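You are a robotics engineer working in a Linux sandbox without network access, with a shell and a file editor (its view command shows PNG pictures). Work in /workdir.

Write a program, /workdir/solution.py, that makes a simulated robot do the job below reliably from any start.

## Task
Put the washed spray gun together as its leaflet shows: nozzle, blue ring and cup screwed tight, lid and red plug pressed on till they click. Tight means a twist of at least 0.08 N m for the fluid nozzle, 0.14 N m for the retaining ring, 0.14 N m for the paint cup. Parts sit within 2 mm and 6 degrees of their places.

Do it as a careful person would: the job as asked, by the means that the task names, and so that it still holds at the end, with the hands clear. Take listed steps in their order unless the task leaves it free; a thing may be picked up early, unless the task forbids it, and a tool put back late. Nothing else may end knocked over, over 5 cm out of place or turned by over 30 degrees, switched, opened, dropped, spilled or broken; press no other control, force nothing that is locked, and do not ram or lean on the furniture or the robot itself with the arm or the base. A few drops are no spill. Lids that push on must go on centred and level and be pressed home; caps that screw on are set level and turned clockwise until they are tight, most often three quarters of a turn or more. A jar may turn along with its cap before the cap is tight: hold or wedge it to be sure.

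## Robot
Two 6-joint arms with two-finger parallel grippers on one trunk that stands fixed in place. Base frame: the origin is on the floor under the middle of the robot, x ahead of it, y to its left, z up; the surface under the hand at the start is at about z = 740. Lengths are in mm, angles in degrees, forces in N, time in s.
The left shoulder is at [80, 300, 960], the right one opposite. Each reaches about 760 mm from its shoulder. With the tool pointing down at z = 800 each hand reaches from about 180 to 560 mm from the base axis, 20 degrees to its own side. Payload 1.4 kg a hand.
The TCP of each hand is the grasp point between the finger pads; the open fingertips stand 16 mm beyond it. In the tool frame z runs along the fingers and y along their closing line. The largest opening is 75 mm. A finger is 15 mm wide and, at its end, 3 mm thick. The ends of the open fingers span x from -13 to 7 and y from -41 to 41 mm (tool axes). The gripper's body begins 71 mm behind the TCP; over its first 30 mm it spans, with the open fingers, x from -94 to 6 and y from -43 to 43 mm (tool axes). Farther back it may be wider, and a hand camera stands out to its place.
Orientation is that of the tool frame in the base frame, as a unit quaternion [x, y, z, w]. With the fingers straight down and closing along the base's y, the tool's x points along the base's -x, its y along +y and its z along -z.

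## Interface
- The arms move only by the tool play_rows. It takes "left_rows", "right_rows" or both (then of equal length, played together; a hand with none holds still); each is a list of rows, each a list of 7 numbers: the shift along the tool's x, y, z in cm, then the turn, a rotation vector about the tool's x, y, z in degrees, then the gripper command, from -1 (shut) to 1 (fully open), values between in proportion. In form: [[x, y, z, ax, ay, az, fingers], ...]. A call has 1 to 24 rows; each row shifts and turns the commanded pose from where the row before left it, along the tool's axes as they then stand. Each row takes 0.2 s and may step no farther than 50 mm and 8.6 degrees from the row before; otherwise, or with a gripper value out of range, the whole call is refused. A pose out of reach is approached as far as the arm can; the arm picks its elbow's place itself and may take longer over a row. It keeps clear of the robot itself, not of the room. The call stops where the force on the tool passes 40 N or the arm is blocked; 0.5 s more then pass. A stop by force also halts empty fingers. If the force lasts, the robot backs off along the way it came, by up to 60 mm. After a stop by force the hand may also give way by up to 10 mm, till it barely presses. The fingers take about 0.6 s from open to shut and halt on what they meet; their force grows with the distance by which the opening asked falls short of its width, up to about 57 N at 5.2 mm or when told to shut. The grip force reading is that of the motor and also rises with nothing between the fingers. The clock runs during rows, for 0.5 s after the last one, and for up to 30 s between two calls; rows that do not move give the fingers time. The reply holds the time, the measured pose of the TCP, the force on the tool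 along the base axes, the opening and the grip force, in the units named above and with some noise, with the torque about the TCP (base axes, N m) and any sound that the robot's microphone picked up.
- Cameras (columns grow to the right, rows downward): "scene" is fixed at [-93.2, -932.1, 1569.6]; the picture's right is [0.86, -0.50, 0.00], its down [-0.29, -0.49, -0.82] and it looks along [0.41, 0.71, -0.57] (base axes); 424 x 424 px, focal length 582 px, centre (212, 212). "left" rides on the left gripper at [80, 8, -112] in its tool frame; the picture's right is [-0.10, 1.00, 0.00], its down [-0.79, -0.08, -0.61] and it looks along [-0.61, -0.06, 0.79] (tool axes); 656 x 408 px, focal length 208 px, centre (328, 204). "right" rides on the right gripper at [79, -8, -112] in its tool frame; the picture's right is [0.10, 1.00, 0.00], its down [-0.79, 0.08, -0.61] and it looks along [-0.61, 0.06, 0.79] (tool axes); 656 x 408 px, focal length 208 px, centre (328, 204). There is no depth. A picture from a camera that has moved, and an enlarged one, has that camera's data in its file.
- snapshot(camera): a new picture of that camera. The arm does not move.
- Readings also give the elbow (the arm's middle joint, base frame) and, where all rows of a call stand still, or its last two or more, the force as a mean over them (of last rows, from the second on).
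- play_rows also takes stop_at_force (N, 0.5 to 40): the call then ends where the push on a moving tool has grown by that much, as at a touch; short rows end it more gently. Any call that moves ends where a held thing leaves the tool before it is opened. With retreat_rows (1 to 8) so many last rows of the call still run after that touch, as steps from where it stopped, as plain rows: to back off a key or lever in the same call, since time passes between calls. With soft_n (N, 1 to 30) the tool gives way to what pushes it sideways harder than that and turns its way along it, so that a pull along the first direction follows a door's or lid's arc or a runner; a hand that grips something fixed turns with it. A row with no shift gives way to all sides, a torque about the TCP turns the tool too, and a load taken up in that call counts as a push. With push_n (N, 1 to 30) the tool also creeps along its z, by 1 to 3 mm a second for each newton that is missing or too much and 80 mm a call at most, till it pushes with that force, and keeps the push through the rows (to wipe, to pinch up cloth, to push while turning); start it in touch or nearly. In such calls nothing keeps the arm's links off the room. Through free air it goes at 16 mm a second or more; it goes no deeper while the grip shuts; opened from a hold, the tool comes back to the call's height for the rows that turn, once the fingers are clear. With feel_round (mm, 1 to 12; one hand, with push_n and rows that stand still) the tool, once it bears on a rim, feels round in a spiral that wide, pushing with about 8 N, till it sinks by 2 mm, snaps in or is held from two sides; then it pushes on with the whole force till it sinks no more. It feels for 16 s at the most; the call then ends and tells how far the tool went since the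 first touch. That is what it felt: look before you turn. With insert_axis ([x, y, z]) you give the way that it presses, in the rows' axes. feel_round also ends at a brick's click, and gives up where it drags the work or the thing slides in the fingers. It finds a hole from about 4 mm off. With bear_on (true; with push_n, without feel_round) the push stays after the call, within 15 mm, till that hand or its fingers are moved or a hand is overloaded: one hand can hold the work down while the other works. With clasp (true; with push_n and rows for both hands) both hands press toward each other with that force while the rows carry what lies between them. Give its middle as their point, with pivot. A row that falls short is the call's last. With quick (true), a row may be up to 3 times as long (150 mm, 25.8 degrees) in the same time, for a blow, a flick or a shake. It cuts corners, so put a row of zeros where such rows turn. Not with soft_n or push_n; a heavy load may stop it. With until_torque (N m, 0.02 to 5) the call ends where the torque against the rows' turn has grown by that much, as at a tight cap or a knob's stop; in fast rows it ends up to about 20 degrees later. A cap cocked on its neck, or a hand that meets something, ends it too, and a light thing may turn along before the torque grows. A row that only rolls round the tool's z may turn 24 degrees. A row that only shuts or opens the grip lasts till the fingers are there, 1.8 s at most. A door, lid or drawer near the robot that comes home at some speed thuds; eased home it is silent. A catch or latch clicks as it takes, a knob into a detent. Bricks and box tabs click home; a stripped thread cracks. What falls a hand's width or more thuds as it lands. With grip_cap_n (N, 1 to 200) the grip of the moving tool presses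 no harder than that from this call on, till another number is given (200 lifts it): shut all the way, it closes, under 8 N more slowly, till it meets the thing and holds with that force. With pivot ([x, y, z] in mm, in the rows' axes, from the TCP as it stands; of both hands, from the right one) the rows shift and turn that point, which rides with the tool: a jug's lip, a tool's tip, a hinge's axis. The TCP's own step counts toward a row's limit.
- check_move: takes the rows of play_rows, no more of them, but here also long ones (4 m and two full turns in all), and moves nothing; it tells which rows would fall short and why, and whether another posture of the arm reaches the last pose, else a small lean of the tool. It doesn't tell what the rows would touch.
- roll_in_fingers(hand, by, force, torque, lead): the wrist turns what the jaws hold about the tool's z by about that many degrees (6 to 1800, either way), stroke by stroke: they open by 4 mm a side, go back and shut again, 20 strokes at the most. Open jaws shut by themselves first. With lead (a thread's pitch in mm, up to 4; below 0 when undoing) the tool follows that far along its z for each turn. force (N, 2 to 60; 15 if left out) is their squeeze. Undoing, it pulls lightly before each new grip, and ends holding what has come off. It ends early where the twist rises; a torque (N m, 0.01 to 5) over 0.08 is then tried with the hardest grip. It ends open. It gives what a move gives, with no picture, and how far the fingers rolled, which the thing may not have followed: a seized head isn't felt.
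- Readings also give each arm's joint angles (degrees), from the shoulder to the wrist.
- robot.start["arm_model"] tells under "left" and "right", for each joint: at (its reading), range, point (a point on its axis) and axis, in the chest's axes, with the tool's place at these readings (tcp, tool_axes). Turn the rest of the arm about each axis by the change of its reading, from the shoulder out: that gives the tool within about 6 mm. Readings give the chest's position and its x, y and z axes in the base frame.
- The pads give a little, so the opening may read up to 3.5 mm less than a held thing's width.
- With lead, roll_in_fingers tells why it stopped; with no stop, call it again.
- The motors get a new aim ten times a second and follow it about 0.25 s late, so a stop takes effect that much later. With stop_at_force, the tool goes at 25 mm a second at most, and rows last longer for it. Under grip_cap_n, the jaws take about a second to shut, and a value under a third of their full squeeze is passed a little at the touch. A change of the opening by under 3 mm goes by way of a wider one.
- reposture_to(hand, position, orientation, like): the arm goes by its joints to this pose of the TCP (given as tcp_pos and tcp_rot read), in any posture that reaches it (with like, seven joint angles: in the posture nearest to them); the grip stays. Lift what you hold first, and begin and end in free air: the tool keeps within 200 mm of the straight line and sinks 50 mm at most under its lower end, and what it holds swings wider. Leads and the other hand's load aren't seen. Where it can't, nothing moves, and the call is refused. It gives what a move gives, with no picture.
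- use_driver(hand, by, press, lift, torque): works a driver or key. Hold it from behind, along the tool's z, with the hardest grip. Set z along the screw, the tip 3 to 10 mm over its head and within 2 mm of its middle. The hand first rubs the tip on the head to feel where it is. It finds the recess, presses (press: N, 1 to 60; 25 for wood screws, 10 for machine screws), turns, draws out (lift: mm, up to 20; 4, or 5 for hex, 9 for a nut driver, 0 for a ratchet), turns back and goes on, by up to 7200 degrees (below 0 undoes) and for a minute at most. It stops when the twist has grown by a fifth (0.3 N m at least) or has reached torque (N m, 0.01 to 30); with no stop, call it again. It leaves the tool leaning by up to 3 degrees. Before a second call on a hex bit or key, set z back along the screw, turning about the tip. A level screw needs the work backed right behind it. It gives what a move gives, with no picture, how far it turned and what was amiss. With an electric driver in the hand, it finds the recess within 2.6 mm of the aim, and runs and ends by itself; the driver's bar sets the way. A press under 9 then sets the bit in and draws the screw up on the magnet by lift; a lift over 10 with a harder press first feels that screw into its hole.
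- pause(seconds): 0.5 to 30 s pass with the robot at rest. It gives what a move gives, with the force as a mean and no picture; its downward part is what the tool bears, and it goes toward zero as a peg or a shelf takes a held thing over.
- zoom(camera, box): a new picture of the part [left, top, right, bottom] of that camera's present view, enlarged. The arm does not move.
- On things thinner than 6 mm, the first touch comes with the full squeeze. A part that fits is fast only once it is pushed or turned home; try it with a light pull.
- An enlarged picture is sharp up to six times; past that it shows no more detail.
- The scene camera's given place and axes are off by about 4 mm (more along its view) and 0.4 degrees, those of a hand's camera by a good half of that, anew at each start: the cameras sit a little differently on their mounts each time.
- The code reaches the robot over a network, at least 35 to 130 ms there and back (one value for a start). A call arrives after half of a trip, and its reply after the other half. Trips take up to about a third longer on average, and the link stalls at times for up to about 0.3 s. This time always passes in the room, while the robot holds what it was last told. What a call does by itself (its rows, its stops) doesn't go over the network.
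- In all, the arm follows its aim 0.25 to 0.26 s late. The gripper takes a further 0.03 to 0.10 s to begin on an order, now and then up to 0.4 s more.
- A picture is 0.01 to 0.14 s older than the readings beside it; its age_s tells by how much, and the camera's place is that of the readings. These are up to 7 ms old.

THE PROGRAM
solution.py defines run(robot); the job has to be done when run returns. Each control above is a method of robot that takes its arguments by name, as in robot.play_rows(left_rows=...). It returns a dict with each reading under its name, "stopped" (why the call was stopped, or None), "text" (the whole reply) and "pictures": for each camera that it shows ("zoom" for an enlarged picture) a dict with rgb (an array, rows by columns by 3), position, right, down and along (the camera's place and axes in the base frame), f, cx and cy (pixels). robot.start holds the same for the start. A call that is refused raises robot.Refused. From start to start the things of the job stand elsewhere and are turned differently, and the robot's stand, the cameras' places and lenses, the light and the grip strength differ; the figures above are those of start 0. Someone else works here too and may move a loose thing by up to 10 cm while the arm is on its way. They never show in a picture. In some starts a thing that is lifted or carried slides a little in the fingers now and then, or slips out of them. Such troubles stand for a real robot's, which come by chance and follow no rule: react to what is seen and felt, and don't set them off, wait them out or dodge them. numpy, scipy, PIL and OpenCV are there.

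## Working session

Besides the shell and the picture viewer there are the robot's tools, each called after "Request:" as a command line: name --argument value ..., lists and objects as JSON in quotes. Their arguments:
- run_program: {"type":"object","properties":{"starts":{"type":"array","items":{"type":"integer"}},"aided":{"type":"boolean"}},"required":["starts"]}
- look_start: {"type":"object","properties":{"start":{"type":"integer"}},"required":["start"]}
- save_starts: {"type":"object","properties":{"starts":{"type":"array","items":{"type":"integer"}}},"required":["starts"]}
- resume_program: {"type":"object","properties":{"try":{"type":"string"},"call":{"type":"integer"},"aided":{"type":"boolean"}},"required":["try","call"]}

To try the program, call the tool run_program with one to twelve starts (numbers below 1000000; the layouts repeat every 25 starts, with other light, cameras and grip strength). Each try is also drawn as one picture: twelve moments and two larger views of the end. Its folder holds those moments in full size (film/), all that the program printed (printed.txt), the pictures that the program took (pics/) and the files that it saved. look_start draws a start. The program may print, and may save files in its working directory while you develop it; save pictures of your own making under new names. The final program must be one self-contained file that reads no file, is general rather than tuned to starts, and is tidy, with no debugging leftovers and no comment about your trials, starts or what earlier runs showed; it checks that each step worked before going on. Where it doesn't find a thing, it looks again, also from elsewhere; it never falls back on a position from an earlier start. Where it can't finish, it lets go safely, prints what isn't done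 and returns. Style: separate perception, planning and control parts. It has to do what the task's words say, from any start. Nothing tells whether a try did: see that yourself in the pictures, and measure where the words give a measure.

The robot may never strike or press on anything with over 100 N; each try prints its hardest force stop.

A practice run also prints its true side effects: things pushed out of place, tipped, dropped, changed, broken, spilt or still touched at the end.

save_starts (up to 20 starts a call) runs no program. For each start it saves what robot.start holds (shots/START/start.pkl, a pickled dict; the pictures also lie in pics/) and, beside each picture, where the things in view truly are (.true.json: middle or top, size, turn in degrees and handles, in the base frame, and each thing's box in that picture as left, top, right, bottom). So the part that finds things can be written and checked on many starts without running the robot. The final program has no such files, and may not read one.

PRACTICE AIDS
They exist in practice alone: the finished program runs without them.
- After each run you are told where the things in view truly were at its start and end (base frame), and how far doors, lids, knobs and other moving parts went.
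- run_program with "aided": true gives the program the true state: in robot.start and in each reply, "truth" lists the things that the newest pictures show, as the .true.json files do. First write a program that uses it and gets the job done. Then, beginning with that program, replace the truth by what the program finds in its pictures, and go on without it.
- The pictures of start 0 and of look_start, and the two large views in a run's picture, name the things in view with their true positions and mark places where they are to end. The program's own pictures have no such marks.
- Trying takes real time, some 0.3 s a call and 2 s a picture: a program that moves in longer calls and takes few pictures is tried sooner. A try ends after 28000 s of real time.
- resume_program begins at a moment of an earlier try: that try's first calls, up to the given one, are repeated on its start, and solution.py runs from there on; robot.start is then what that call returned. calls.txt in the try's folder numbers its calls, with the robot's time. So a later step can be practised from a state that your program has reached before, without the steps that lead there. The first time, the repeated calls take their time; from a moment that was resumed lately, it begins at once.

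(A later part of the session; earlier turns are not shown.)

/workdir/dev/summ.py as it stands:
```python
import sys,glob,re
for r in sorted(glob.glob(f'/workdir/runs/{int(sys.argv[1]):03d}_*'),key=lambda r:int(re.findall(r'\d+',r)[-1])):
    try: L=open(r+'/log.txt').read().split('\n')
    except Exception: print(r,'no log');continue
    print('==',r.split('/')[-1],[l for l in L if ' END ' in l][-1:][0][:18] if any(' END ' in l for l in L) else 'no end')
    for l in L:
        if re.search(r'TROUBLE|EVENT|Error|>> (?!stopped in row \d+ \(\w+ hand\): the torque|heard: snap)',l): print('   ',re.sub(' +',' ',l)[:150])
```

```bash
cd /workdir; python3 dev/summ.py 54; for s in 168 143 126; do echo == $s; awk '/MOUNT nozzle/,/MOUNT air cap/' runs/054_start$s/log.txt | grep -v "aim_camera\|anchor\|between" | cut -c1-200; done
```

```text
== 054_start123  706 END cpu 262 [
== 054_start124  812 END cpu 491 [
     401 >> stopped in row 3 (left hand): it sank and bears again, or is held from two sides
     404 >> stopped in row 3 (left hand): it sank and bears again, or is held from two sides
     407 >> stopped in row 1 (left hand): the force on the tool changed by as much as was asked; the commanded pose now lies on the row's line, as far alo
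== 054_start125  716 END cpu 212 [
== 054_start126  747 END cpu 207 [
     375 >> stopped in row 3 (left hand): it sank and bears again, or is held from two sides
     693 >> stopped in row 3 (right hand): it sank and bears again, or is held from two sides
     695 >> stopped in row 3 (right hand): it sank and bears again, or is held from two sides
== 054_start127  757 END cpu 223 [
     703 >> stopped in row 3 (right hand): it sank and bears again, or is held from two sides
== 054_start128  774 END cpu 257 [
     723 >> stopped in row 3 (right hand): it sank and bears again, or is held from two sides
     764 >> heard: pop
== 054_start129  742 END cpu 224 [
     690 >> stopped in row 3 (right hand): it sank and bears again, or is held from two sides
== 054_start130  814 END cpu 230 [
     245 >> stopped in row 3 (left hand): it sank and bears again, or is held from two sides
== 054_start140  729 END cpu 258 [
== 054_start143  774 END cpu 240 [
     219 >> stopped in row 3 (left hand): it sank and bears again, or is held from two sides
     387 >> stopped in row 3 (left hand): it sank and bears again, or is held from two sides
     716 >> stopped in row 3 (right hand): it sank and bears again, or is held from two sides
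== 054_start165  799 END cpu 263 [
== 054_start168  799 END cpu 245 [
     742 >> stopped in row 3 (right hand): it sank and bears again, or is held from two sides
== 168
 182 MOUNT nozzle 0
 182  all_in_place [521.95 124.53 736.84]
 185   spot_part: nozzle left guess [521.95 124.53 736.84] -> [-0.05  2.06  0.08] y33 s0.79 n369 c0.77 
 187   spot_part: ring left guess [586.13  24.65 735.91] -> [-0.04  0.96 -0.72] y-0 s0.66 n498 c0.84 
 190   spot_part: air cap right guess [599.47 -49.65 735.24] -> [-0.08 -0.13 -0.02] y57 s0.65 n429 c0.81 
 190  way_to_gun: [left Grasp(nozzle[521.95 124.53 736.84] y33.4 t0.0 take -27 lean 50 open 31.0 lift [ 0.   0.  44.9] put -48 span [-78. -18.])]
 190  pick left Grasp(nozzle[521.95 124.53 736.84] y33.4 t0.0 take -27 lean 50 open 31.0 lift [ 0.   0.  44.9] put -48 span [-78. -18.])
 194   spot_part: nozzle left guess [521.95 124.53 736.84] -> [-0.23  0.31 -0.61] y33 s0.81 n361 c0.75 
 198   spot_part: nozzle left guess [521.72 124.85 736.23] -> [-0.43 -0.03 -0.33] y33 s0.81 n285 c0.75 
 199   take: op18.3 F[-1.2  0.6  2.4]
 201  pick: None [  51.04  282.91 -120.22] tilt [-0.24  0.02] F[-0.5  0.4 -2.9] T0.01 op18.3 
 201  bring
 205   relate: nozzle [-0.13  0.26 20.57] tilt [-0.46  0.8 ] moved [ 0.23 -0.92 -0.4 ] s0.80 n449 
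 206  bring: None [-0.11  0.34  6.4 ] tilt [0.09 0.26] F[ 3.2 -3.7  1.2] T0.0 op18.3 
 206  set_on
 206   line_up 3
 212    relate: nozzle [0.45 0.89 3.48] tilt [ 0.48 -0.57] moved [-0.01  0.01 -0.11] s0.83 n432 
 212   line_up: None [0.45 0.89 3.48] tilt [ 0.48 -0.57] F[-2.3  2.3 -0.8] T0.04 op18.3 
 217   lower: None [-0.55 -0.04 -5.26] tilt [ 0.03 -0.01] F[ 0.3 -0.1  4.3] T-0.02 op18.1 
 219   relate: nozzle [ 0.12 -0.03 -4.77] tilt [-0.08  0.16] moved [ 0.17 -0.2  -0.33] s0.83 n442 
 219  set_on: None [ 0.12 -0.03 -4.77] tilt [-0.08  0.16] F[ 0.3 -0.1  4.3] T-0.02 op18.1 
 220  start_thread
 222  start_thread: None [-0.46  0.33 -5.42] tilt [0.23 0.11] F[-7.   5.2  0.1] T0.06 op18.3 
 224  let_go: None  F[-8.1  6.6 -3.3] T-0.03 op31.3 
 224  strokes -1800
 224   best_turning: [30 -50.93 89.07]
 231   relate: nozzle [-0.07  0.07 -4.68] tilt [ 0.05 -0.07] moved [-0.07  0.07  0.32] s0.76 n717 
 240   stroke: asked -94 turned -94 False end F[-5.1, -3.0, -0.2] T0.04 op18.0 
 244   stroke: asked -120 turned -120 False end F[-5.5, -3.3, -3.4] T0.06 op18.3 
 248   stroke: asked -120 turned -120 False end F[-4.5, -3.0, -0.1] T0.06 op18.0 
 252   stroke: asked -120 turned -120 False end F[0.4, -0.3, 1.2] T0.02 op18.0 
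 256   stroke: asked -120 turned -120 False end F[-3.9, -2.1, 0.5] T0.08 op18.0 
 260   stroke: asked -120 turned -120 False end F[-4.4, -3.3, -0.6] T0.04 op18.0 
 264   stroke: asked -120 turned -120 False end F[-2.1, -0.7, 1.8] T0.04 op18.0 
 268   stroke: asked -120 turned -119 False end F[-2.6, -2.2, -1.6] T0.03 op18.0 
 272   stroke: asked -120 turned -120 False end F[-3.9, -1.1, 1.5] T0.06 op18.0 
 275      >> stopped in row 9 (right hand): the torque grew by the amount asked
 276   stroke: asked -120 turned -42 True end F[-0.5, -0.5, -2.3] T-0.01 op18.1 
 279      >> stopped in row 3 (right hand): the torque grew by the amount asked
 280   stroke: asked -138 turned -0 True end F[-6.4, -1.3, -3.5] T-0.04 op18.1 
 283  strokes: True  F[4.8 1.3 1.4] T0.01 op31.2 
 283  is_seated
 286   relate: nozzle [ 0.23  0.12 -7.67] tilt [-0.    0.06] moved [0.23 0.12 0.43] s0.73 n729 
 286  is_seated: True  F[4.8 1.3 1.4] T0.01 op31.2 
 286 == mark air cap call 286 t None cpu 86
 286 MOUNT air cap 0
== 143
 183 MOUNT nozzle 0
 183  all_in_place [523.49 126.23 736.14]
 186   spot_part: nozzle left guess [523.49 126.23 736.14] -> [-1.2   1.61  0.19] y33 s0.70 n369 c0.78 
 188   spot_part: ring left guess [587.68  23.9  735.58] -> [-1.    4.27 -0.66] y0 s0.58 n499 c0.84 
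 191   spot_part: air cap right guess [600.91 -47.93 735.02] -> [ 0.15 -1.28  0.42] y60 s0.73 n434 c0.79 
 191  way_to_gun: [left Grasp(nozzle[523.49 126.23 736.14] y34.4 t0.0 take -26 lean 50 open 31.0 lift [ 0.   0.  44.9] put -48 span [-78. -18.])]
 191  pick left Grasp(nozzle[523.49 126.23 736.14] y34.4 t0.0 take -26 lean 50 open 31.0 lift [ 0.   0.  44.9] put -48 span [-78. -18.])
 195   spot_part: nozzle left guess [523.49 126.23 736.14] -> [-0.56 -0.28 -0.51] y34 s0.72 n362 c0.75 
 199   spot_part: nozzle left guess [522.94 125.95 735.63] -> [ 0.52 -0.09 -0.42] y34 s0.72 n310 c0.75 
 201   take: op18.5 F[-1.3  0.7  2.6]
 203  pick: None [  52.46  282.43 -120.45] tilt [-0.49  0.08] F[ 3.2 -0.6 -3.3] T0.0 op18.5 
 203  bring
 207   relate: nozzle [-0.25  1.38 21.92] tilt [-0.28  1.09] moved [-0.96 -0.44  0.26] s0.71 n406 
 208  bring: None [0.18 0.22 5.54] tilt [0.22 0.07] F[-4.3  4.  -0.5] T-0.01 op18.5 
 208  set_on
 208   line_up 3
 216    relate: nozzle [1.12 0.26 1.02] tilt [ 0.04 -0.26] moved [ 0.01 -0.01 -0.08] s0.77 n390 
 216   line_up: None [1.12 0.26 1.02] tilt [ 0.04 -0.26] F[ 0.9 -0.7 -1.2] T0.0 op18.5 
 219      >> stopped in row 3 (left hand): it sank and bears again, or is held from two sides
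 219   feel_in: F[-3.4  3.5 -2. ]
 220   lower: None [-0.03  0.59 -6.23] tilt [-0.13  0.12] F[-1.5 -0.3  3. ] T0.05 op18.5 
 222   relate: nozzle [-0.52  0.42 -4.88] tilt [-0.11 -0.24] moved [-0.6   0.65  0.34] s0.80 n384 
 222  set_on: None [-0.52  0.42 -4.88] tilt [-0.11 -0.24] F[-1.5 -0.3  3. ] T0.05 op18.5 
 222  start_thread
 224  start_thread: None [-2.28 -0.22 -5.08] tilt [0.38 0.1 ] F[-8.5  7.1  1.2] T0.06 op18.5 
 226  let_go: None  F[ 1.8 -1.8  1.3] T0.0 op31.4 
 226  strokes -1800
 226   best_turning: [30 -50.81 89.19]
 233   relate: nozzle [-0.09  0.14 -4.97] tilt [-0.12 -0.1 ] moved [-0.09  0.14  0.03] s0.71 n715 
 243   stroke: asked -93 turned -93 False end F[-3.0, -3.2, 0.1] T0.0 op18.0 
 248   stroke: asked -120 turned -120 False end F[-3.0, -3.5, 0.3] T0.05 op18.0 
 252   stroke: asked -120 turned -120 False end F[-4.2, -3.5, -2.0] T0.05 op18.0 
 256   stroke: asked -121 turned -121 False end F[0.5, -1.1, -0.7] T0.08 op18.0 
 260   stroke: asked -120 turned -120 False end F[-4.2, -3.7, -0.6] T0.05 op18.0 
 264   stroke: asked -120 turned -120 False end F[0.1, -1.7, 0.2] T0.05 op18.0 
 268   stroke: asked -120 turned -120 False end F[-4.1, -4.2, -1.4] T-0.02 op18.0 
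 272   stroke: asked -120 turned -120 False end F[-3.9, -3.6, -0.2] T0.02 op18.0 
 275      >> stopped in row 22 (right hand): the torque grew by the amount asked
 276   stroke: asked -120 turned -118 True end F[-0.4, -1.0, 0.4] T0.06 op18.0 
 279      >> stopped in row 3 (right hand): the torque grew by the amount asked
 280   stroke: asked -122 turned -0 True end F[-3.9, -0.2, -3.2] T0.01 op18.0 
 283  strokes: True  F[6.  1.1 0.7] T0.04 op31.2 
 283  is_seated
 286   relate: nozzle [-0.35 -0.16 -7.59] tilt [-0.01  0.39] moved [-0.35 -0.16  0.43] s0.64 n723 
 286  is_seated: True  F[6.  1.1 0.7] T0.04 op31.2 
 286 == mark air cap call 286 t None cpu 85
 286 MOUNT air cap 0
== 126
 179 MOUNT nozzle 0
 179  all_in_place [506.45 223.25 735.89]
 182   spot_part: ring left guess [601.35 229.73 733.85] -> [ 0.16  0.87 -0.56] y0 s0.67 n495 c0.86 
 184   spot_part: nozzle left guess [506.45 223.25 735.89] -> [-0.16  1.61 -0.34] y7 s0.74 n373 c0.72 
 185   spot_part: air cap left guess [564.91 127.91 734.24] -> [ 0.82  0.31 -0.44] y99 s0.63 n402 c0.84 
 185  way_to_gun: [left Grasp(nozzle[506.45 223.25 735.89] y6.9 t0.0 take 7 lean 35 open 31.0 lift [ 0.   0.  44.9] put -41 span [-81.  -1.])]
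 185  pick left Grasp(nozzle[506.45 223.25 735.89] y6.9 t0.0 take 7 lean 35 open 31.0 lift [ 0.   0.  44.9] put -41 span [-81.  -1.])
 188   spot_part: nozzle left guess [506.45 223.25 735.89] -> [-0.72  1.13 -1.16] y7 s0.72 n366 c0.75 
 193   spot_part: nozzle left guess [505.73 224.38 734.73] -> [ 0.95  0.05 -0.83] y7 s0.73 n360 c0.75 
 197   take: op18.2 F[-0.9  0.8  0.5]
 199  pick: None [  36.5   284.64 -121.21] tilt [-0.25  0.12] F[ 0.3 -0.7 -2.7] T0.04 op18.2 
 199  bring
 203   relate: nozzle [ 2.48 -1.82 21.28] tilt [-0.38  1.05] moved [ 0.42 -0.25  0.82] s0.69 n461 
 204  bring: None [-0.31 -0.17  5.55] tilt [ 0.13 -0.21] F[1.  0.1 0.5] T-0.01 op18.2 
 204  set_on
 204   line_up 3
 210    relate: nozzle [-0.38 -0.45  3.37] tilt [-0.2  -0.69] moved [ 0.2  -0.13 -0.25] s0.74 n458 
 210   line_up: None [-0.38 -0.45  3.37] tilt [-0.2  -0.69] F[-4.9  4.6 -1.7] T-0.07 op18.2 
 214   lower: None [-0.38  0.31 -4.68] tilt [-0.18  0.12] F[ 2.4 -3.3  4.7] T0.02 op18.2 
 216   relate: nozzle [-0.21  0.09 -4.64] tilt [ 0.14 -0.04] moved [ 0.07 -0.09 -0.3 ] s0.76 n462 
 216  set_on: None [-0.21  0.09 -4.64] tilt [ 0.14 -0.04] F[ 2.4 -3.3  4.7] T0.02 op18.2 
 217  start_thread
 219  start_thread: None [-0.08 -0.46 -5.1 ] tilt [-0.28  0.02] F[-7.6  4.3 -2.5] T0.11 op18.2 
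 221  let_go: None  F[-7.1  5.3 -3. ] T0.0 op31.4 
 221  strokes -1800
 221   best_turning: [30 -39.65 100.35]
 228   relate: nozzle [-0.32  0.12 -4.65] tilt [0.   0.05] moved [-0.32  0.12  0.35] s0.68 n726 
 239   stroke: asked -139 turned -139 False end F[-5.1, -3.4, 0.3] T0.07 op18.2 
 243   stroke: asked -120 turned -120 False end F[-4.1, -4.5, 0.9] T0.03 op18.2 
 247   stroke: asked -120 turned -120 False end F[-5.0, -5.1, 0.4] T0.04 op18.2 
 251   stroke: asked -120 turned -120 False end F[-5.0, -3.7, -0.1] T0.03 op18.2 
 255   stroke: asked -120 turned -120 False end F[-5.0, -4.7, 1.0] T0.07 op18.2 
 259   stroke: asked -120 turned -120 False end F[-5.2, -4.3, -0.7] T0.06 op18.2 
 263   stroke: asked -120 turned -120 False end F[-1.8, -2.1, -1.2] T0.04 op18.2 
 267   stroke: asked -120 turned -120 False end F[-3.5, -4.6, -0.4] T0.08 op18.2 
 271      >> stopped in row 15 (right hand): the torque grew by the amount asked
 272   stroke: asked -120 turned -79 True end F[3.6, 2.6, 2.3] T-0.01 op18.2 
 276      >> stopped in row 3 (right hand): the torque grew by the amount asked
 277   stroke: asked -102 turned -0 True end F[-4.2, -2.1, 0.5] T0.01 op18.2 
 280  strokes: True  F[-1.6 -2.  -2.1] T0.02 op31.4 
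 280  is_seated
 283   relate: nozzle [-0.09  0.01 -7.59] tilt [-0.14 -0.05] moved [-0.09  0.01  0.45] s0.67 n722 
 283  is_seated: True  F[-1.6 -2.  -2.1] T0.02 op31.4 
 283 == mark air cap call 283 t None cpu 82
 283 MOUNT air cap 0
```

```bash
cd /workdir && grep "== mark" runs/054_start124/log.txt; awk '/MOUNT plug/,/END/' runs/054_start128/log.txt | grep -v "aim_camera\|anchor\|between" | cut -c1-200;  sed -n '/^ 38[5-9]/,/^ 42[0-9]/p' runs/054_start124/log.txt | grep -v "aim_camera\|anchor" | cut -c1-200 | head -40; grep -h "FAR\|between_fingers: False" runs/054*/log.txt | head -20
```

```text
  96 == mark gasket call 96 t None cpu 307
 144 == mark baffle call 144 t None cpu 318
 182 == mark nozzle call 182 t None cpu 330
 311 == mark air cap call 311 t None cpu 354
 361 == mark ring call 361 t None cpu 372
 532 == mark filter call 532 t None cpu 410
 575 == mark cup call 575 t None cpu 421
 681 == mark strainer call 681 t None cpu 440
 726 == mark lid call 726 t None cpu 456
 765 == mark plug call 765 t None cpu 471
 731 MOUNT plug 0
 731  all_in_place [ 609.63 -228.44  741.26]
 734   spot_part: plug right guess [ 609.63 -228.44  741.26] -> [-1.05  1.6   0.28] y-0 s0.73 n221 c0.92 
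 734  way_to_gun: [right Grasp(plug[ 609.63 -228.44  741.26] y-0.0 t0.0 take 7 lean 30 open 26.0 lift [ 0.   0.  35.1] put 21 span [-49.  91.])]
 734  pick right Grasp(plug[ 609.63 -228.44  741.26] y-0.0 t0.0 take 7 lean 30 open 26.0 lift [ 0.   0.  35.1] put 21 span [-49.  91.])
 737   spot_part: plug right guess [ 609.63 -228.44  741.26] -> [-1.05  2.26 -0.04] y-0 s0.79 n220 c0.86 
 741   spot_part: plug right guess [ 608.58 -226.19  741.22] -> [0.71 0.58 0.32] y-0 s0.82 n220 c0.86 
 743   take: op13.0 F[-0.7 -0.6  0.3]
 745  pick: None [146.   -81.09 -71.67] tilt [ 0.01 -0.01] F[ 0.4 -0.1 -2.3] T0.02 op13.0 
 745  bring
 749   relate: plug [ -3.13   2.47 109.84] tilt [ 0.53 -0.69] moved [-0.36  0.6   0.63] s0.60 n244 
 750  bring: None [ 0.11  0.08 95.04] tilt [0.02 0.18] F[ 0.9 -0.1  2.1] T-0.01 op12.8 
 750  set_on
 750   line_up 91.40
 753    relate: plug [ 0.21 -1.6  90.39] tilt [1.77 0.36] moved [ 0.03  0.27 -0.5 ] s0.67 n254 
 757    relate: plug [ 0.4  -1.1  90.24] tilt [-0.65 -0.41] moved [0.31 0.07 0.01] s0.69 n250 
 757   line_up: None [ 0.4  -1.1  90.24] tilt [-0.65 -0.41] F[-1.9 -0.8 -1.6] T0.03 op12.8 
 761      >> heard: snap
 761   lower: None [ 0.92  0.69 82.12] tilt [-0.3  -0.07] F[-4.1 -1.9  0.5] T0.02 op12.8 
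 763   relate: plug [ 0.59  0.47 81.75] tilt [0.14 0.13] moved [-0.06 -0.04  0.01] s0.73 n120 
 763  set_on: None [ 0.59  0.47 81.75] tilt [0.14 0.13] F[-4.1 -1.9  0.5] T0.02 op12.8 
 763  press_home
 764      >> heard: pop
 765      >> heard: snap
 765  press_home: None [ 0.45  1.22 81.61] tilt [0.09 0.34] F[0.8 0.  7. ] T0.07 op12.3 
 767  let_go: None  F[-1.7 -0.2 -1.3] T-0.03 op26.4 
 767  is_seated
 769   relate: plug [ 0.72  0.55 81.83] tilt [-0.32  0.15] moved [ 0.72  0.55 -0.57] s0.64 n342 
 769  is_seated: True  F[-1.7 -0.2 -1.3] T-0.03 op26.4 
 769 is_seated
 772  relate: air cap [ 0.14 -0.27 -7.82] tilt [-0.04 -0.06] line 0.7 moved [ 0.14 -0.27  0.28] s0.64 n488 
 772 is_seated: True  F[-1.7 -0.2 -1.3] T-0.03 op26.4 
 774 END cpu 257 ['gasket', 'baffle', 'nozzle', 'air cap', 'ring', 'filter', 'cup', 'strainer', 'lid', 'plug']
 153   anchor: left [-1.33 -1.8   0.44] span 2.2 s0.29 n488 far 0.58 FAR
 194   anchor: left [-1.76 -1.68 -0.07] span 2.2 s0.29 n610 far 0.59 FAR
 150   anchor: left [-1.28 -1.87  0.51] span 2.1 s0.29 n489 far 0.72 FAR
 191   anchor: left [-1.57 -2.07  0.16] span 2.2 s0.36 n604 far 0.64 FAR
 154   anchor: left [-2.01 -2.05  0.01] span 2.1 s0.31 n489 far 0.67 FAR
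 162    anchor: left [ 1.69  2.   -0.37] span 2.2 s0.47 n413 far 0.78 FAR
 225   anchor: left [-1.13 -1.72  0.58] span 2.1 s0.31 n604 far 0.68 FAR
 160   anchor: left [-2.36 -2.27  0.65] span 2.2 s0.27 n487 far 0.58 FAR
 681   anchor: left [ 3.23  2.81 -0.54] span 3.1 s0.24 n425 far 0.56 FAR
```

```bash
cd /workdir && sed -n '1,/== mark gasket/p' runs/054_start124/log.txt | cut -c1-220;  awk '/MOUNT ring/,/MOUNT filter/' runs/054_start124/log.txt | grep -v "aim_camera\|anchor\|between" | cut -c1-200 | head -50
```

```text
   0 survey 0
  52  calibrate: 24 views table 735.4 boards 2
  52  find_gun _
  53   aim_camera: left True heading -54 dist 243
  54   aim_camera: right True heading 36 dist 331
  56   spot_place: Fit(head[466.35 -58.79 916.48] y0.0 t0.0 s0.73 n338)
  58   spot_place: Fit(inlet[ 466.68 -143.53  863.9 ] y0.0 t0.0 s0.60 n348)
  58  find_parts _
  60   aim_camera: left True heading -18 dist 239
  61   spot_part: air cap left guess [513.9  151.53 735.4 ] -> [ 2.85 -1.78 -1.07] y65 s0.54 n404 c0.83 
  62   aim_camera: left True heading 22 dist 240
  63   spot_part: air cap left guess [513.9  151.53 735.4 ] -> [ 3.26 -0.52 -0.66] y66 s0.54 n425 c0.83 
  63   spot_fallen: air cap [513.9  151.53 735.4 ] Fit(air cap[515.49 150.22 735.89] y64.4 t0.0 s0.55 n416.0) h-122 
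  64   aim_camera: left True heading -58 dist 240
  65   spot_part: air cap left guess [513.9  151.53 735.4 ] -> [ 3.9  -0.99 -0.81] y66 s0.53 n407 c0.80 
  65   spot_fallen: air cap [513.9  151.53 735.4 ] Fit(air cap[516.64 151.26 735.51] y65.8 t0.0 s0.54 n412.6666666666667) h-100 
  67   aim_camera: right True heading -32 dist 240
  68   spot_part: air cap right guess [ 541.19 -235.44  735.4 ] -> NONE (Fit(air cap[ 535.62 -251.52  734.55] y150.0 t0.0 s0.33 n397) c0.80) 
  69   aim_camera: right True heading 27 dist 281
  70   spot_part: air cap right guess [ 541.19 -235.44  735.4 ] -> NONE (Fit(air cap[ 557.59 -228.81  734.86] y32.5 t0.0 s0.30 n365) c0.80) 
  70   spot_fallen: air cap [ 541.19 -235.44  735.4 ] None 
  71   spot_part: air cap right guess [545.92 -94.73 735.4 ] -> NONE (Fit(air cap[ 552.26 -103.57  735.82] y9.5 t0.0 s0.27 n420) c0.07) 
  72   aim_camera: right True heading 3 dist 331
  73   spot_part: air cap right guess [545.92 -94.73 735.4 ] -> NONE (Fit(air cap[ 556.14 -103.72  735.32] y127.3 t0.0 s0.29 n402) c0.07) 
  73   spot_fallen: air cap [545.92 -94.73 735.4 ] None 
  75   aim_camera: left True heading -1 dist 241
  76   spot_part: air cap left guess [590.75 297.23 735.4 ] -> NONE (Fit(air cap[595.1  300.09 734.73] y30.7 t0.0 s0.28 n434) c0.00) 
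  77   aim_camera: left True heading 40 dist 239
  78   spot_part: air cap left guess [590.75 297.23 735.4 ] -> NONE (Fit(air cap[601.43 299.53 735.95] y91.1 t0.0 s0.26 n406) c0.00) 
  78   spot_fallen: air cap [590.75 297.23 735.4 ] None 
  79   aim_camera: left True heading -26 dist 240
  80   spot_part: baffle left guess [386.91 143.96 735.4 ] -> [-1.75 -1.21 -0.2 ] y-0 s0.77 n386 c0.82 
  81   spot_part: gasket left guess [449.   142.55 751.4 ] -> [-1.84 -0.25 -0.19] y0 s0.70 n385 c0.84 
  81   spot_part: gasket left guess [449.   142.55 735.4 ] -> NONE (Fit(gasket[454.8  139.29 735.13] y0.0 t0.0 s0.27 n385) c0.84) 
  82   aim_camera: left True heading -18 dist 240
  83   spot_part: ring left guess [595.51 124.25 735.4 ] -> [ 0.02 -0.31 -1.32] y-0 s0.52 n498 c0.85 
  84   aim_camera: left True heading -58 dist 238
  85   spot_part: ring left guess [595.51 124.25 735.4 ] -> [ 0.47 -1.08 -0.44] y-0 s0.61 n454 c0.92 
  86   spot_part: nozzle left guess [453.39  85.31 735.4 ] -> [ 0.04 -0.47  0.46] y7 s0.69 n363 c0.72 
  88   aim_camera: right True heading 37 dist 243
  89   spot_part: strainer right guess [ 314.25 -108.92  735.4 ] -> [0.08 1.05 0.13] y0 s0.73 n471 c0.88 
  90   aim_camera: right True heading -32 dist 240
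  91   spot_part: plug right guess [ 613.62 -224.13  741.4 ] -> [-1.92 -0.86 -0.07] y0 s0.70 n156 c0.92 
  91   spot_part: plug right guess [ 613.62 -224.13  735.4 ] -> [ 0.28 -2.24  3.4 ] y-0 s0.73 n232 c0.92 
  92   spot_part: filter right guess [ 528.77 -235.25  746.4 ] -> [-1.63  0.66  1.09] y0 s0.79 n152 c0.88 
  92   spot_part: filter right guess [ 528.77 -235.25  735.4 ] -> NONE (Fit(filter[ 530.99 -242.19  735.14] y-0.0 t0.0 s0.42 n197) c0.88) 
  93   aim_camera: right True heading 12 dist 240
  94   spot_part: lid right guess [ 319.02 -240.02  735.4 ] -> [ 4.42 -8.81  0.39] y0 s0.80 n561 c0.89 
  95   aim_camera: right True heading 2 dist 240
  96   spot_part: cup right guess [ 531.45 -290.2   743.4 ] -> [-4.23  0.49 -0.36] y-0 s0.78 n468 c0.91 
  96   spot_part: cup right guess [ 531.45 -290.2   735.4 ] -> [ 2.51 -0.25  2.57] y0 s0.46 n515 c0.92 
  96  find_parts: clutter [ 513 -447  570   69   30] [245 420  16  16   9] [447 142  49  49   8] [488 370  64  33  18] [582 450 246  57  30] [494 300  28  58  18] [ 534 -273  136   79   22] [599 370  31  64  18] [603 300
  96 == mark gasket call 96 t None cpu 307
 361 MOUNT ring 0
 361  all_in_place [595.99 123.17 734.96]
 364   spot_part: ring left guess [595.99 123.17 734.96] -> [-2.17 -0.54 -0.3 ] y-0 s0.59 n499 c0.85 
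 364  way_to_gun: [left Grasp(ring[595.99 123.17 734.96] y-0.0 t0.0 take -18 lean 40 open 56.0 lift [ 0.  0. 45.] put -41 span [-81.  -1.])]
 364  pick left Grasp(ring[595.99 123.17 734.96] y-0.0 t0.0 take -18 lean 40 open 56.0 lift [ 0.  0. 45.] put -41 span [-81.  -1.])
 367   spot_part: ring left guess [595.99 123.17 734.96] -> [-1.55  0.36 -0.11] y0 s0.71 n450 c0.91 
 371   spot_part: ring left guess [594.43 123.53 734.85] -> [ 0.07 -0.41  0.63] y0 s0.75 n432 c0.91 
 373   take: op42.0 F[-0.1  0.9  0. ]
 375  pick: None [ 129.18  182.41 -119.71] tilt [-0.1 -0. ] F[-0.5  1.2 -1.4] T-0.03 op42.0 
 375  bring
 379   relate: ring [-3.2   0.19 47.61] tilt [0.95 0.35] moved [-0.49 -0.08  1.99] s0.51 n553 
 381  bring: None [-0.22 -0.13 32.38] tilt [0.25 0.02] F[-1.6  0.9  0.5] T0.0 op42.0 
 381  set_on
 381   line_up 9
 384    relate: ring [-0.19  1.3   8.48] tilt [-0.42 -0.49] moved [-0.4   0.45  0.01] s0.54 n530 
 393    relate: ring [1.62 0.61 8.94] tilt [0.46 0.33] moved [ 0.37 -0.07  0.03] s0.58 n525 
 397    relate: ring [-0.08 -0.1   7.76] tilt [ 0.12 -0.11] moved [-0.14  0.17  0.02] s0.57 n527 
 397   line_up: None [-0.08 -0.1   7.76] tilt [ 0.12 -0.11] F[ 3.4 -2.9  1.1] T-0.03 op42.0 
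 401      >> stopped in row 3 (left hand): it sank and bears again, or is held from two sides
 401   feel_in: F[0.2 0.1 0.5]
 404      >> stopped in row 3 (left hand): it sank and bears again, or is held from two sides
 404   feel_in: F[-1.3 -0.1  2.5]
 407      >> stopped in row 1 (left hand): the force on the tool changed by as much as was asked; the commanded pose now lies on the row's line, as far along as the tool got
 407   feel_in: F[-1.4  0.1 -0.1]
 407   lower: None [ 1.29 -2.36 -9.81] tilt [-5.16  5.03] F[-1.4  0.1 -0.1] T0.03 op41.9 
 409   relate: ring [-1.45  1.72 -7.64] tilt [ 5.49 -4.9 ] moved [-3.73  3.21  1.41] s0.50 n228 
 412   relate: ring [-3.29  3.49 26.02] tilt [ 4.71 -5.59] moved [ 0.56 -0.37  0.35] s0.65 n263 
 412   line_up 9
 418    relate: ring [-0.37 -0.37  8.72] tilt [ 0.01 -0.03] moved [0.44 0.34 0.09] s0.61 n253 
 418   line_up: None [-0.37 -0.37  8.72] tilt [ 0.01 -0.03] F[ 0.7  0.8 -1.6] T-0.01 op41.9 
 431   lower: None [ -0.32   0.44 -21.34] tilt [ 0.06 -0.27] F[-3.2  1.5  4.1] T0.02 op41.9 
 433   relate: ring [ -2.48  -0.16 -19.74] tilt [-0.41 -0.31] moved [-2.54 -0.73 -0.63] s0.50 n298 
 433  set_on: None [ -2.48  -0.16 -19.74] tilt [-0.41 -0.31] F[-3.2  1.5  4.1] T0.02 op41.9 
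 434  start_thread
 436  start_thread: None [ -3.64  -0.65 -19.92] tilt [ 0.8  -0.13] F[-8.5  6.6  3.9] T0.03 op42.0 
 438  let_go: None  F[-0.1 -0.6 -1.9] T0.01 op56.0 
 440  is_seated
 444   relate: air cap [ 0.06 -0.24 -7.77] tilt [-0.04  0.01] line 14.0 moved [ 0.06 -0.24  0.33] s0.61 n438 
 444  is_seated: True  F[ 1.7  2.1 -0.1] T-0.04 op4.1 
 444  strokes 13.95
 444   best_turning: [35 -39.31 100.69]
 450   relate: air cap [ 0.17 -0.13 -7.76] tilt [-0.29 -0.14] line 14.0 moved [ 0.17 -0.13  0.34] s0.59 n462 
 458   stroke: asked 14 turned 14 False end F[-2.1, -0.7, -0.2] T-0.04 op27.9 
 461  strokes: False  F[5.1 3.  1.6] T0.1 op40.7 
 461  is_seated
 464   relate: air cap [ 0.07  0.3  -7.66] tilt [-0.03  0.15] line 0.8 moved [0.07 0.3  0.44] s0.61 n456 
 464  is_seated: True  F[5.1 3.  1.6] T0.1 op40.7 
 464  strokes -1800
 464   best_turning: [35 -39.31 100.69]
 470   relate: ring [ -0.14  -0.5  -21.11] tilt [-0.    0.08] moved [-0.14 -0.5  -0.51] s0.55 n607 
```

```bash
cd /workdir && cat src/f_survey.py src/c_table.py
```

```text
# =====================================================================================
# Perception: where things stand on the table
# =====================================================================================

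COLOURS = {     # usual tones and their spread
    "white": ((0.0, -0.04, 0.7), (0.05, 0.06, 0.25)),
    "black": ((-0.03, 0.02, -0.8), (0.06, 0.06, 0.35)),
    "steel": ((-0.04, -0.03, -0.25), (0.07, 0.09, 0.45)),
    "yellow": ((0.2, -0.95, -0.4), (0.1, 0.3, 0.5)),
    "blue": ((-0.65, 0.45, -0.9), (0.3, 0.2, 0.6)),
    "green": ((-0.65, -0.4, -0.4), (0.25, 0.15, 0.5)),
    "red": ((0.95, -0.12, -0.35), (0.3, 0.15, 0.4)),
}
WOOD = ((0.18, -0.3, -0.05), (0.08, 0.12, 0.35))


def colour_shares(view, palette, names):
    """For each named colour and each pixel, how surely it has that colour; 'table' names the bare table."""
    colours = cv2.GaussianBlur(palette.tones(view), (0, 0), float(np.clip(view.f / 500, 0.6, 1.5)))

    def likeness(usual, spread):
        return np.exp(-0.5 * (((colours - np.float32(usual)) / np.float32(spread)) ** 2).sum(2))

    bare, wood = likeness(palette.table + [0, 0, -0.1], (0.05, 0.05, 0.25)), likeness(*WOOD)
    likes = [None if name == "table" else likeness(*COLOURS[name]) for name in names]
    return [bare / (bare + 0.05) if like is None else like / (like + bare + wood + 0.05) for like in likes]


class Volume:
    """The space over the table in cells, each with the share of the views that see each colour through it."""

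    def __init__(self, views, palettes, table, names, grid, height):
        self.grid, self.table = grid, table
        self.heights = np.arange(grid.cell / 2, height, grid.cell)
        sums = np.zeros((len(names) + 1, len(self.heights), *grid.shape), np.float32)
        for view in views:
            free = np.float32(~hand_mask(view, 4))
            images = [free * share for share in colour_shares(view, palettes[view.hand], names)] + [free]
            nearness = np.float32(view.f / 208 * 300 ** 2 / (((grid.places - view.camera.p[:2]) ** 2).sum(2) + (view.camera.p[2] - table) ** 2))
            for first in range(0, len(images), 4):
                group = np.dstack(images[first:first + 4])
                for n, height in enumerate(self.heights):
                    laid = grid.lay(view, group, table + height).reshape(*grid.shape, -1)
                    sums[first:first + 4, n] += np.moveaxis(laid, 2, 0) * nearness
        self.seen = sums[-1]
        self.unseen = self.seen[1] < 0.5
        sums[:-1] /= self.seen + 0.1
        self.shares = dict(zip(names, sums[:-1]))

    def slab(self, colour, low, high):
        layers = np.abs(self.heights - (low + high) / 2) <= max(high - low, self.grid.cell) / 2
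        return self.shares[colour][layers].mean(0) if layers.any() else np.zeros(self.grid.shape, np.float32)

    def blob_scores(self, blob, foot):
        """How well a blob of one colour, and no more of that colour round it, fits at each cell, with its foot at this height."""
        size = int((blob.radius + 14) / self.grid.cell)
        offsets = (np.indices((2 * size + 1,) * 2) - size) * self.grid.cell
        radii, quarters = np.hypot(*offsets), np.round(np.arctan2(*offsets) / (np.pi / 2)) % 4

        def mean(slab, where):
            return cv2.filter2D(slab, -1, where / where.sum())

        body = (radii >= blob.hole) & (radii <= blob.radius)
        shell = (radii > blob.radius + 6) & (radii < blob.radius + 14)
        slab = self.slab(blob.colour, foot + blob.low, foot + blob.high)
        above = self.slab(blob.colour, foot + blob.high + 8, foot + blob.high + 20)
        around = [mean(slab, shell & (quarters == n)) for n in range(4)] + [mean(above, body)]
        return mean(slab, body) - 0.5 * np.mean(around, 0) - 0.5 * np.max(around, 0)

    def gains(self, earlier):
        """The same space with only what has come into it since an earlier look."""
        volume = copy.copy(self)
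        volume.shares = {name: np.maximum(share - earlier.shares[name], 0) for name, share in self.shares.items()}
        return volume

    def candidates(self, looks, taken=False, count=4):
        """The likeliest places of the foot of a thing, as (score, place), the best first.

        looks: the blobs that it may show, each with a height for its foot. taken: cells that something else explains.
        """
        scores = np.array([self.blob_scores(*look) for look in looks])
        best, found = scores.max(0) - 0.3 * taken, []
        for _ in range(count):
            cell = np.unravel_index(best.argmax(), best.shape)
            apart = np.linalg.norm(self.grid.places - self.grid.places[cell], axis=2)
            weights = np.maximum(best - best[cell] + 0.1 * abs(best[cell]) + 1e-6, 0) * (apart < 8)
            place = np.tensordot(weights, self.grid.places) / weights.sum()
            blob, foot = looks[scores[:, cell[0], cell[1]].argmax()]
            found.append((float(best[cell]), np.array([*place, self.table + foot])))
            best[apart < blob.radius + 10] = -1
        return found

    def gun_candidates(self, count=4):
        """The likeliest tops of the gun's head and inlet, as (score, head, inlet), the best first."""
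        aside, higher = INLET_FROM_HEAD
        columns, found = self.blob_scores(HEAD_BLOB, HEAD_HEIGHT), []
        for score, inlet in self.candidates([(INLET_BLOB, HEAD_HEIGHT + higher + off) for off in range(-6, 7, 3)], count=2 * count):
            ring = np.abs(np.linalg.norm(self.grid.places - inlet[:2], axis=2) - aside) < 5
            cell = np.unravel_index(np.where(ring, columns, -1).argmax(), ring.shape)
            head = np.array([*self.grid.places[cell], self.table + HEAD_HEIGHT])
            found.append((score + columns[cell], head, np.array([*inlet[:2], head[2] + higher])))
        return sorted(found, key=lambda entry: -entry[0])[:count]

    def hidden(self):
        """The cells through which hardly any view sees the bare table."""
        return (self.shares["table"] < 0.15) & (self.seen > 0.5)

    def covered(self, obstacles, margin, heights=(10,)):
        """The cells over which, at one of these heights, an obstacle is within the margin."""
        cells = np.zeros(self.grid.shape, bool)
        for obstacle, height in itertools.product(obstacles, heights):
            points = np.dstack([self.grid.places, np.full(self.grid.shape, self.table + height)]).reshape(-1, 3)
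            cells |= Room([obstacle]).distance(points).reshape(self.grid.shape) < margin
        return cells

    def guesses(self, parts, taken):
        """For each part, the places where it may stand, the likeliest first. taken: cells that something else explains."""
        hidden = np.pad(np.uint8(self.hidden()[1]), 20, mode="edge")
        large = cv2.dilate(cv2.erode(hidden, np.ones((27, 27), np.uint8)), np.ones((39, 39), np.uint8))[20:-20, 20:-20] > 0
        taken, found = taken | large, {}
        for part in sorted(parts, key=lambda p: (p.blob.colour == "steel", -p.blob.radius)):
            found[part.name] = [place for _, place in self.candidates(part.looks, taken)]
            taken = taken | (np.linalg.norm(self.grid.places - found[part.name][0][:2], axis=2) < part.shape.radius + 3)
        return found

    def clutter(self, explained, holders):
        """Boxes round whatever else hides the table from all sides. Those round these holders get their heights."""
        hidden = self.hidden()
        footprint = cv2.morphologyEx(np.uint8(hidden[1] & ~explained), cv2.MORPH_OPEN, np.ones((3, 3), np.uint8))
        count, labels = cv2.connectedComponents(footprint)
        boxes = []
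        for cells in (labels == n for n in range(1, count)):
            middle, size, yaw = cv2.minAreaRect(np.float32(self.grid.places[cells]))
            known = [h.shape.top for h in holders if np.linalg.norm(self.grid.places[cells] - h.pose.p[:2], axis=1).min() < 25]
            height = max(known, default=min(30, self.grid.cell * np.cumprod(hidden[:, cells].mean(1) > 0.5).sum()))
            if cells.sum() >= 20 and np.prod(size) < 2 * cells.sum() * self.grid.cell ** 2:
                x, y = np.array(size) / 2 + 2
                boxes.append(block(upright([*middle, self.table], yaw), (-x, x), (-y, y), (0, height)))
        return boxes


def find_boards(points, table):
    """Slabs round the flat things, such as leaflets, on which many of these points lie."""
    points, boards = points[points[:, 2] > table + 10], []
    chance = np.random.default_rng(0)
    while len(points) > 25:
        trios = points[chance.integers(len(points), size=(300, 3))]
        normals = unit(np.cross(trios[:, 1] - trios[:, 0], trios[:, 2] - trios[:, 0]) + 1e-9)
        near = np.abs(normals @ points.T - (normals * trios[:, 0]).sum(1)[:, None]) < 3
        on = near[near.sum(1).argmax()]
        groups = connected_components(np.linalg.norm(points[on, None] - points[on], axis=2) < 70)[1]
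        on[on] = groups == np.bincount(groups).argmax()
        if on.sum() < 25:
            break
        middle = points[on].mean(0)
        normal = np.linalg.svd(points[on] - middle, full_matrices=False)[2][2]
        level = unit(np.cross(UP, normal))
        frame = Pose(middle, np.array([level, np.cross(normal, level), normal]).T)
        local = frame.into(points[on])
        low, high = local.min(0) - [15, 30, 2], local.max(0) + [15, 30, 2]
        boards.append(block(frame, *zip(low, high)))
        points = points[Room(boards[-1:]).distance(points) > 10]
    return boards


# =====================================================================================
# Perception: the table top
# =====================================================================================

class Grid:
    """Level cells over the part of the bench that the arms can reach."""

    def __init__(self, cell, x=(230, 800), y=(-480, 480)):
        self.cell, self.origin = cell, np.array([x[0], y[0]], float)
        self.shape = int(np.ptp(x) / cell), int(np.ptp(y) / cell)
        self.places = self.place(np.dstack(np.indices(self.shape)))

    def place(self, index):
        return self.origin + self.cell * np.asarray(index, float)

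    def lay(self, view, image, z):
        """What a picture of the view shows at the cells at this height; zero where it shows nothing."""
        corner = np.array([*self.origin, z]) - view.camera.p
        return view.redraw(image, np.array([[0, self.cell, 0], [self.cell, 0, 0], corner]).T, self.shape[::-1])


def tones(rgb):
    """Colours as logarithms: red against green, blue against green, and brightness."""
    red, green, blue = np.moveaxis(np.log(rgb.astype(np.float32) + 8), -1, 0)
    return np.stack([red - green, blue - green, (red + green + blue) / 3], -1)


class Palette:
    """How one camera renders colours: grey is taken from its own hand, the brightness from the table."""

    def __init__(self, views, table):
        grid = Grid(8, x=(280, 620), y=(-350, 350))
        laid = np.vstack([grid.lay(v, np.dstack([tones(v.rgb), np.float32(~hand_mask(v, 5))]), table).reshape(-1, 4) for v in views])
        samples = laid[laid[:, 3] > 0.99, :3]
        usual = np.median(samples, 0)
        for _ in range(5):
            usual = np.median(samples[(np.abs(samples - usual) < [0.1, 0.1, 0.5]).all(1)], 0)
        hand = np.vstack([v.rgb[hand_mask(v, 0)] for v in views[::3]])
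        grey = np.median(tones(hand[hand.mean(1) > np.median(hand)]), 0)
        self.zero = np.array([grey[0], grey[1], usual[2]], np.float32)
        self.table = usual - self.zero

    def tones(self, view):
        return tones(view.rgb) - self.zero


def fit_table(views, palettes, guess):
    """The plane on which the grain of the table agrees between the views: its height at the origin, and its two slopes."""
    grid, tile = Grid(2, x=(260, 700), y=(-400, 400)), 20
    grains = []
    for view in views:
        colours = palettes[view.hand].tones(view)
        like = (np.abs(cv2.GaussianBlur(colours, (0, 0), 1) - palettes[view.hand].table) < [0.15, 0.15, 0.5]).all(2)
        bare = cv2.erode(np.float32(like & ~hand_mask(view, 5)), np.ones((5, 5)))
        grains.append(np.dstack([colours[..., 2], bare]))
    heights, agreement = guess + np.arange(-30, 31, 2.0), []
    for z in heights:
        total = squares = count = 0
        for view, grain in zip(views, grains):
            shade, bare = cv2.split(grid.lay(view, grain, z))
            bare = np.float32(bare > 0.99)
            smooth = cv2.GaussianBlur(shade * bare, (0, 0), 3) / (cv2.GaussianBlur(bare, (0, 0), 3) + 1e-3)
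            fine = np.tanh((shade - smooth) * bare / 0.03)
            total, squares, count = total + fine, squares + fine ** 2, count + bare
        agreement.append(cv2.resize((total ** 2 - squares) / (count * (count - 1) + 20), None, fx=1 / tile, fy=1 / tile, interpolation=cv2.INTER_AREA).ravel())
    agreement = np.array(agreement)
    best = np.clip(agreement.argmax(0), 1, len(heights) - 2)
    below, here, above = (agreement[best + k, np.arange(len(best))] for k in (-1, 0, 1))
    sharpness = np.maximum(2 * here - below - above, 1e-6)
    z = heights[best] + np.clip((above - below) / sharpness, -1, 1)
    terms = np.c_[np.ones(len(z)), grid.places[tile // 2::tile, tile // 2::tile].reshape(-1, 2)]
    plane = np.array([np.median(z), 0, 0])
    for scale in (8, 5, 3, 2, 1.5, 1, 1):
        weight = np.sqrt(np.minimum(sharpness, np.median(sharpness))) / (1 + ((z - terms @ plane) / scale) ** 2)
        plane = np.linalg.lstsq(terms * weight[:, None], z * weight, rcond=None)[0]
    return plane


def levelling(plane, pivot):
    """The turn about a point of the table that makes the table level, and the table's height then."""
    point = np.array([*pivot, plane[0] + plane[1:] @ pivot])
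    return upright(np.zeros(3)).turned(swing([-plane[1], -plane[2], 1], UP), point), point[2]
```

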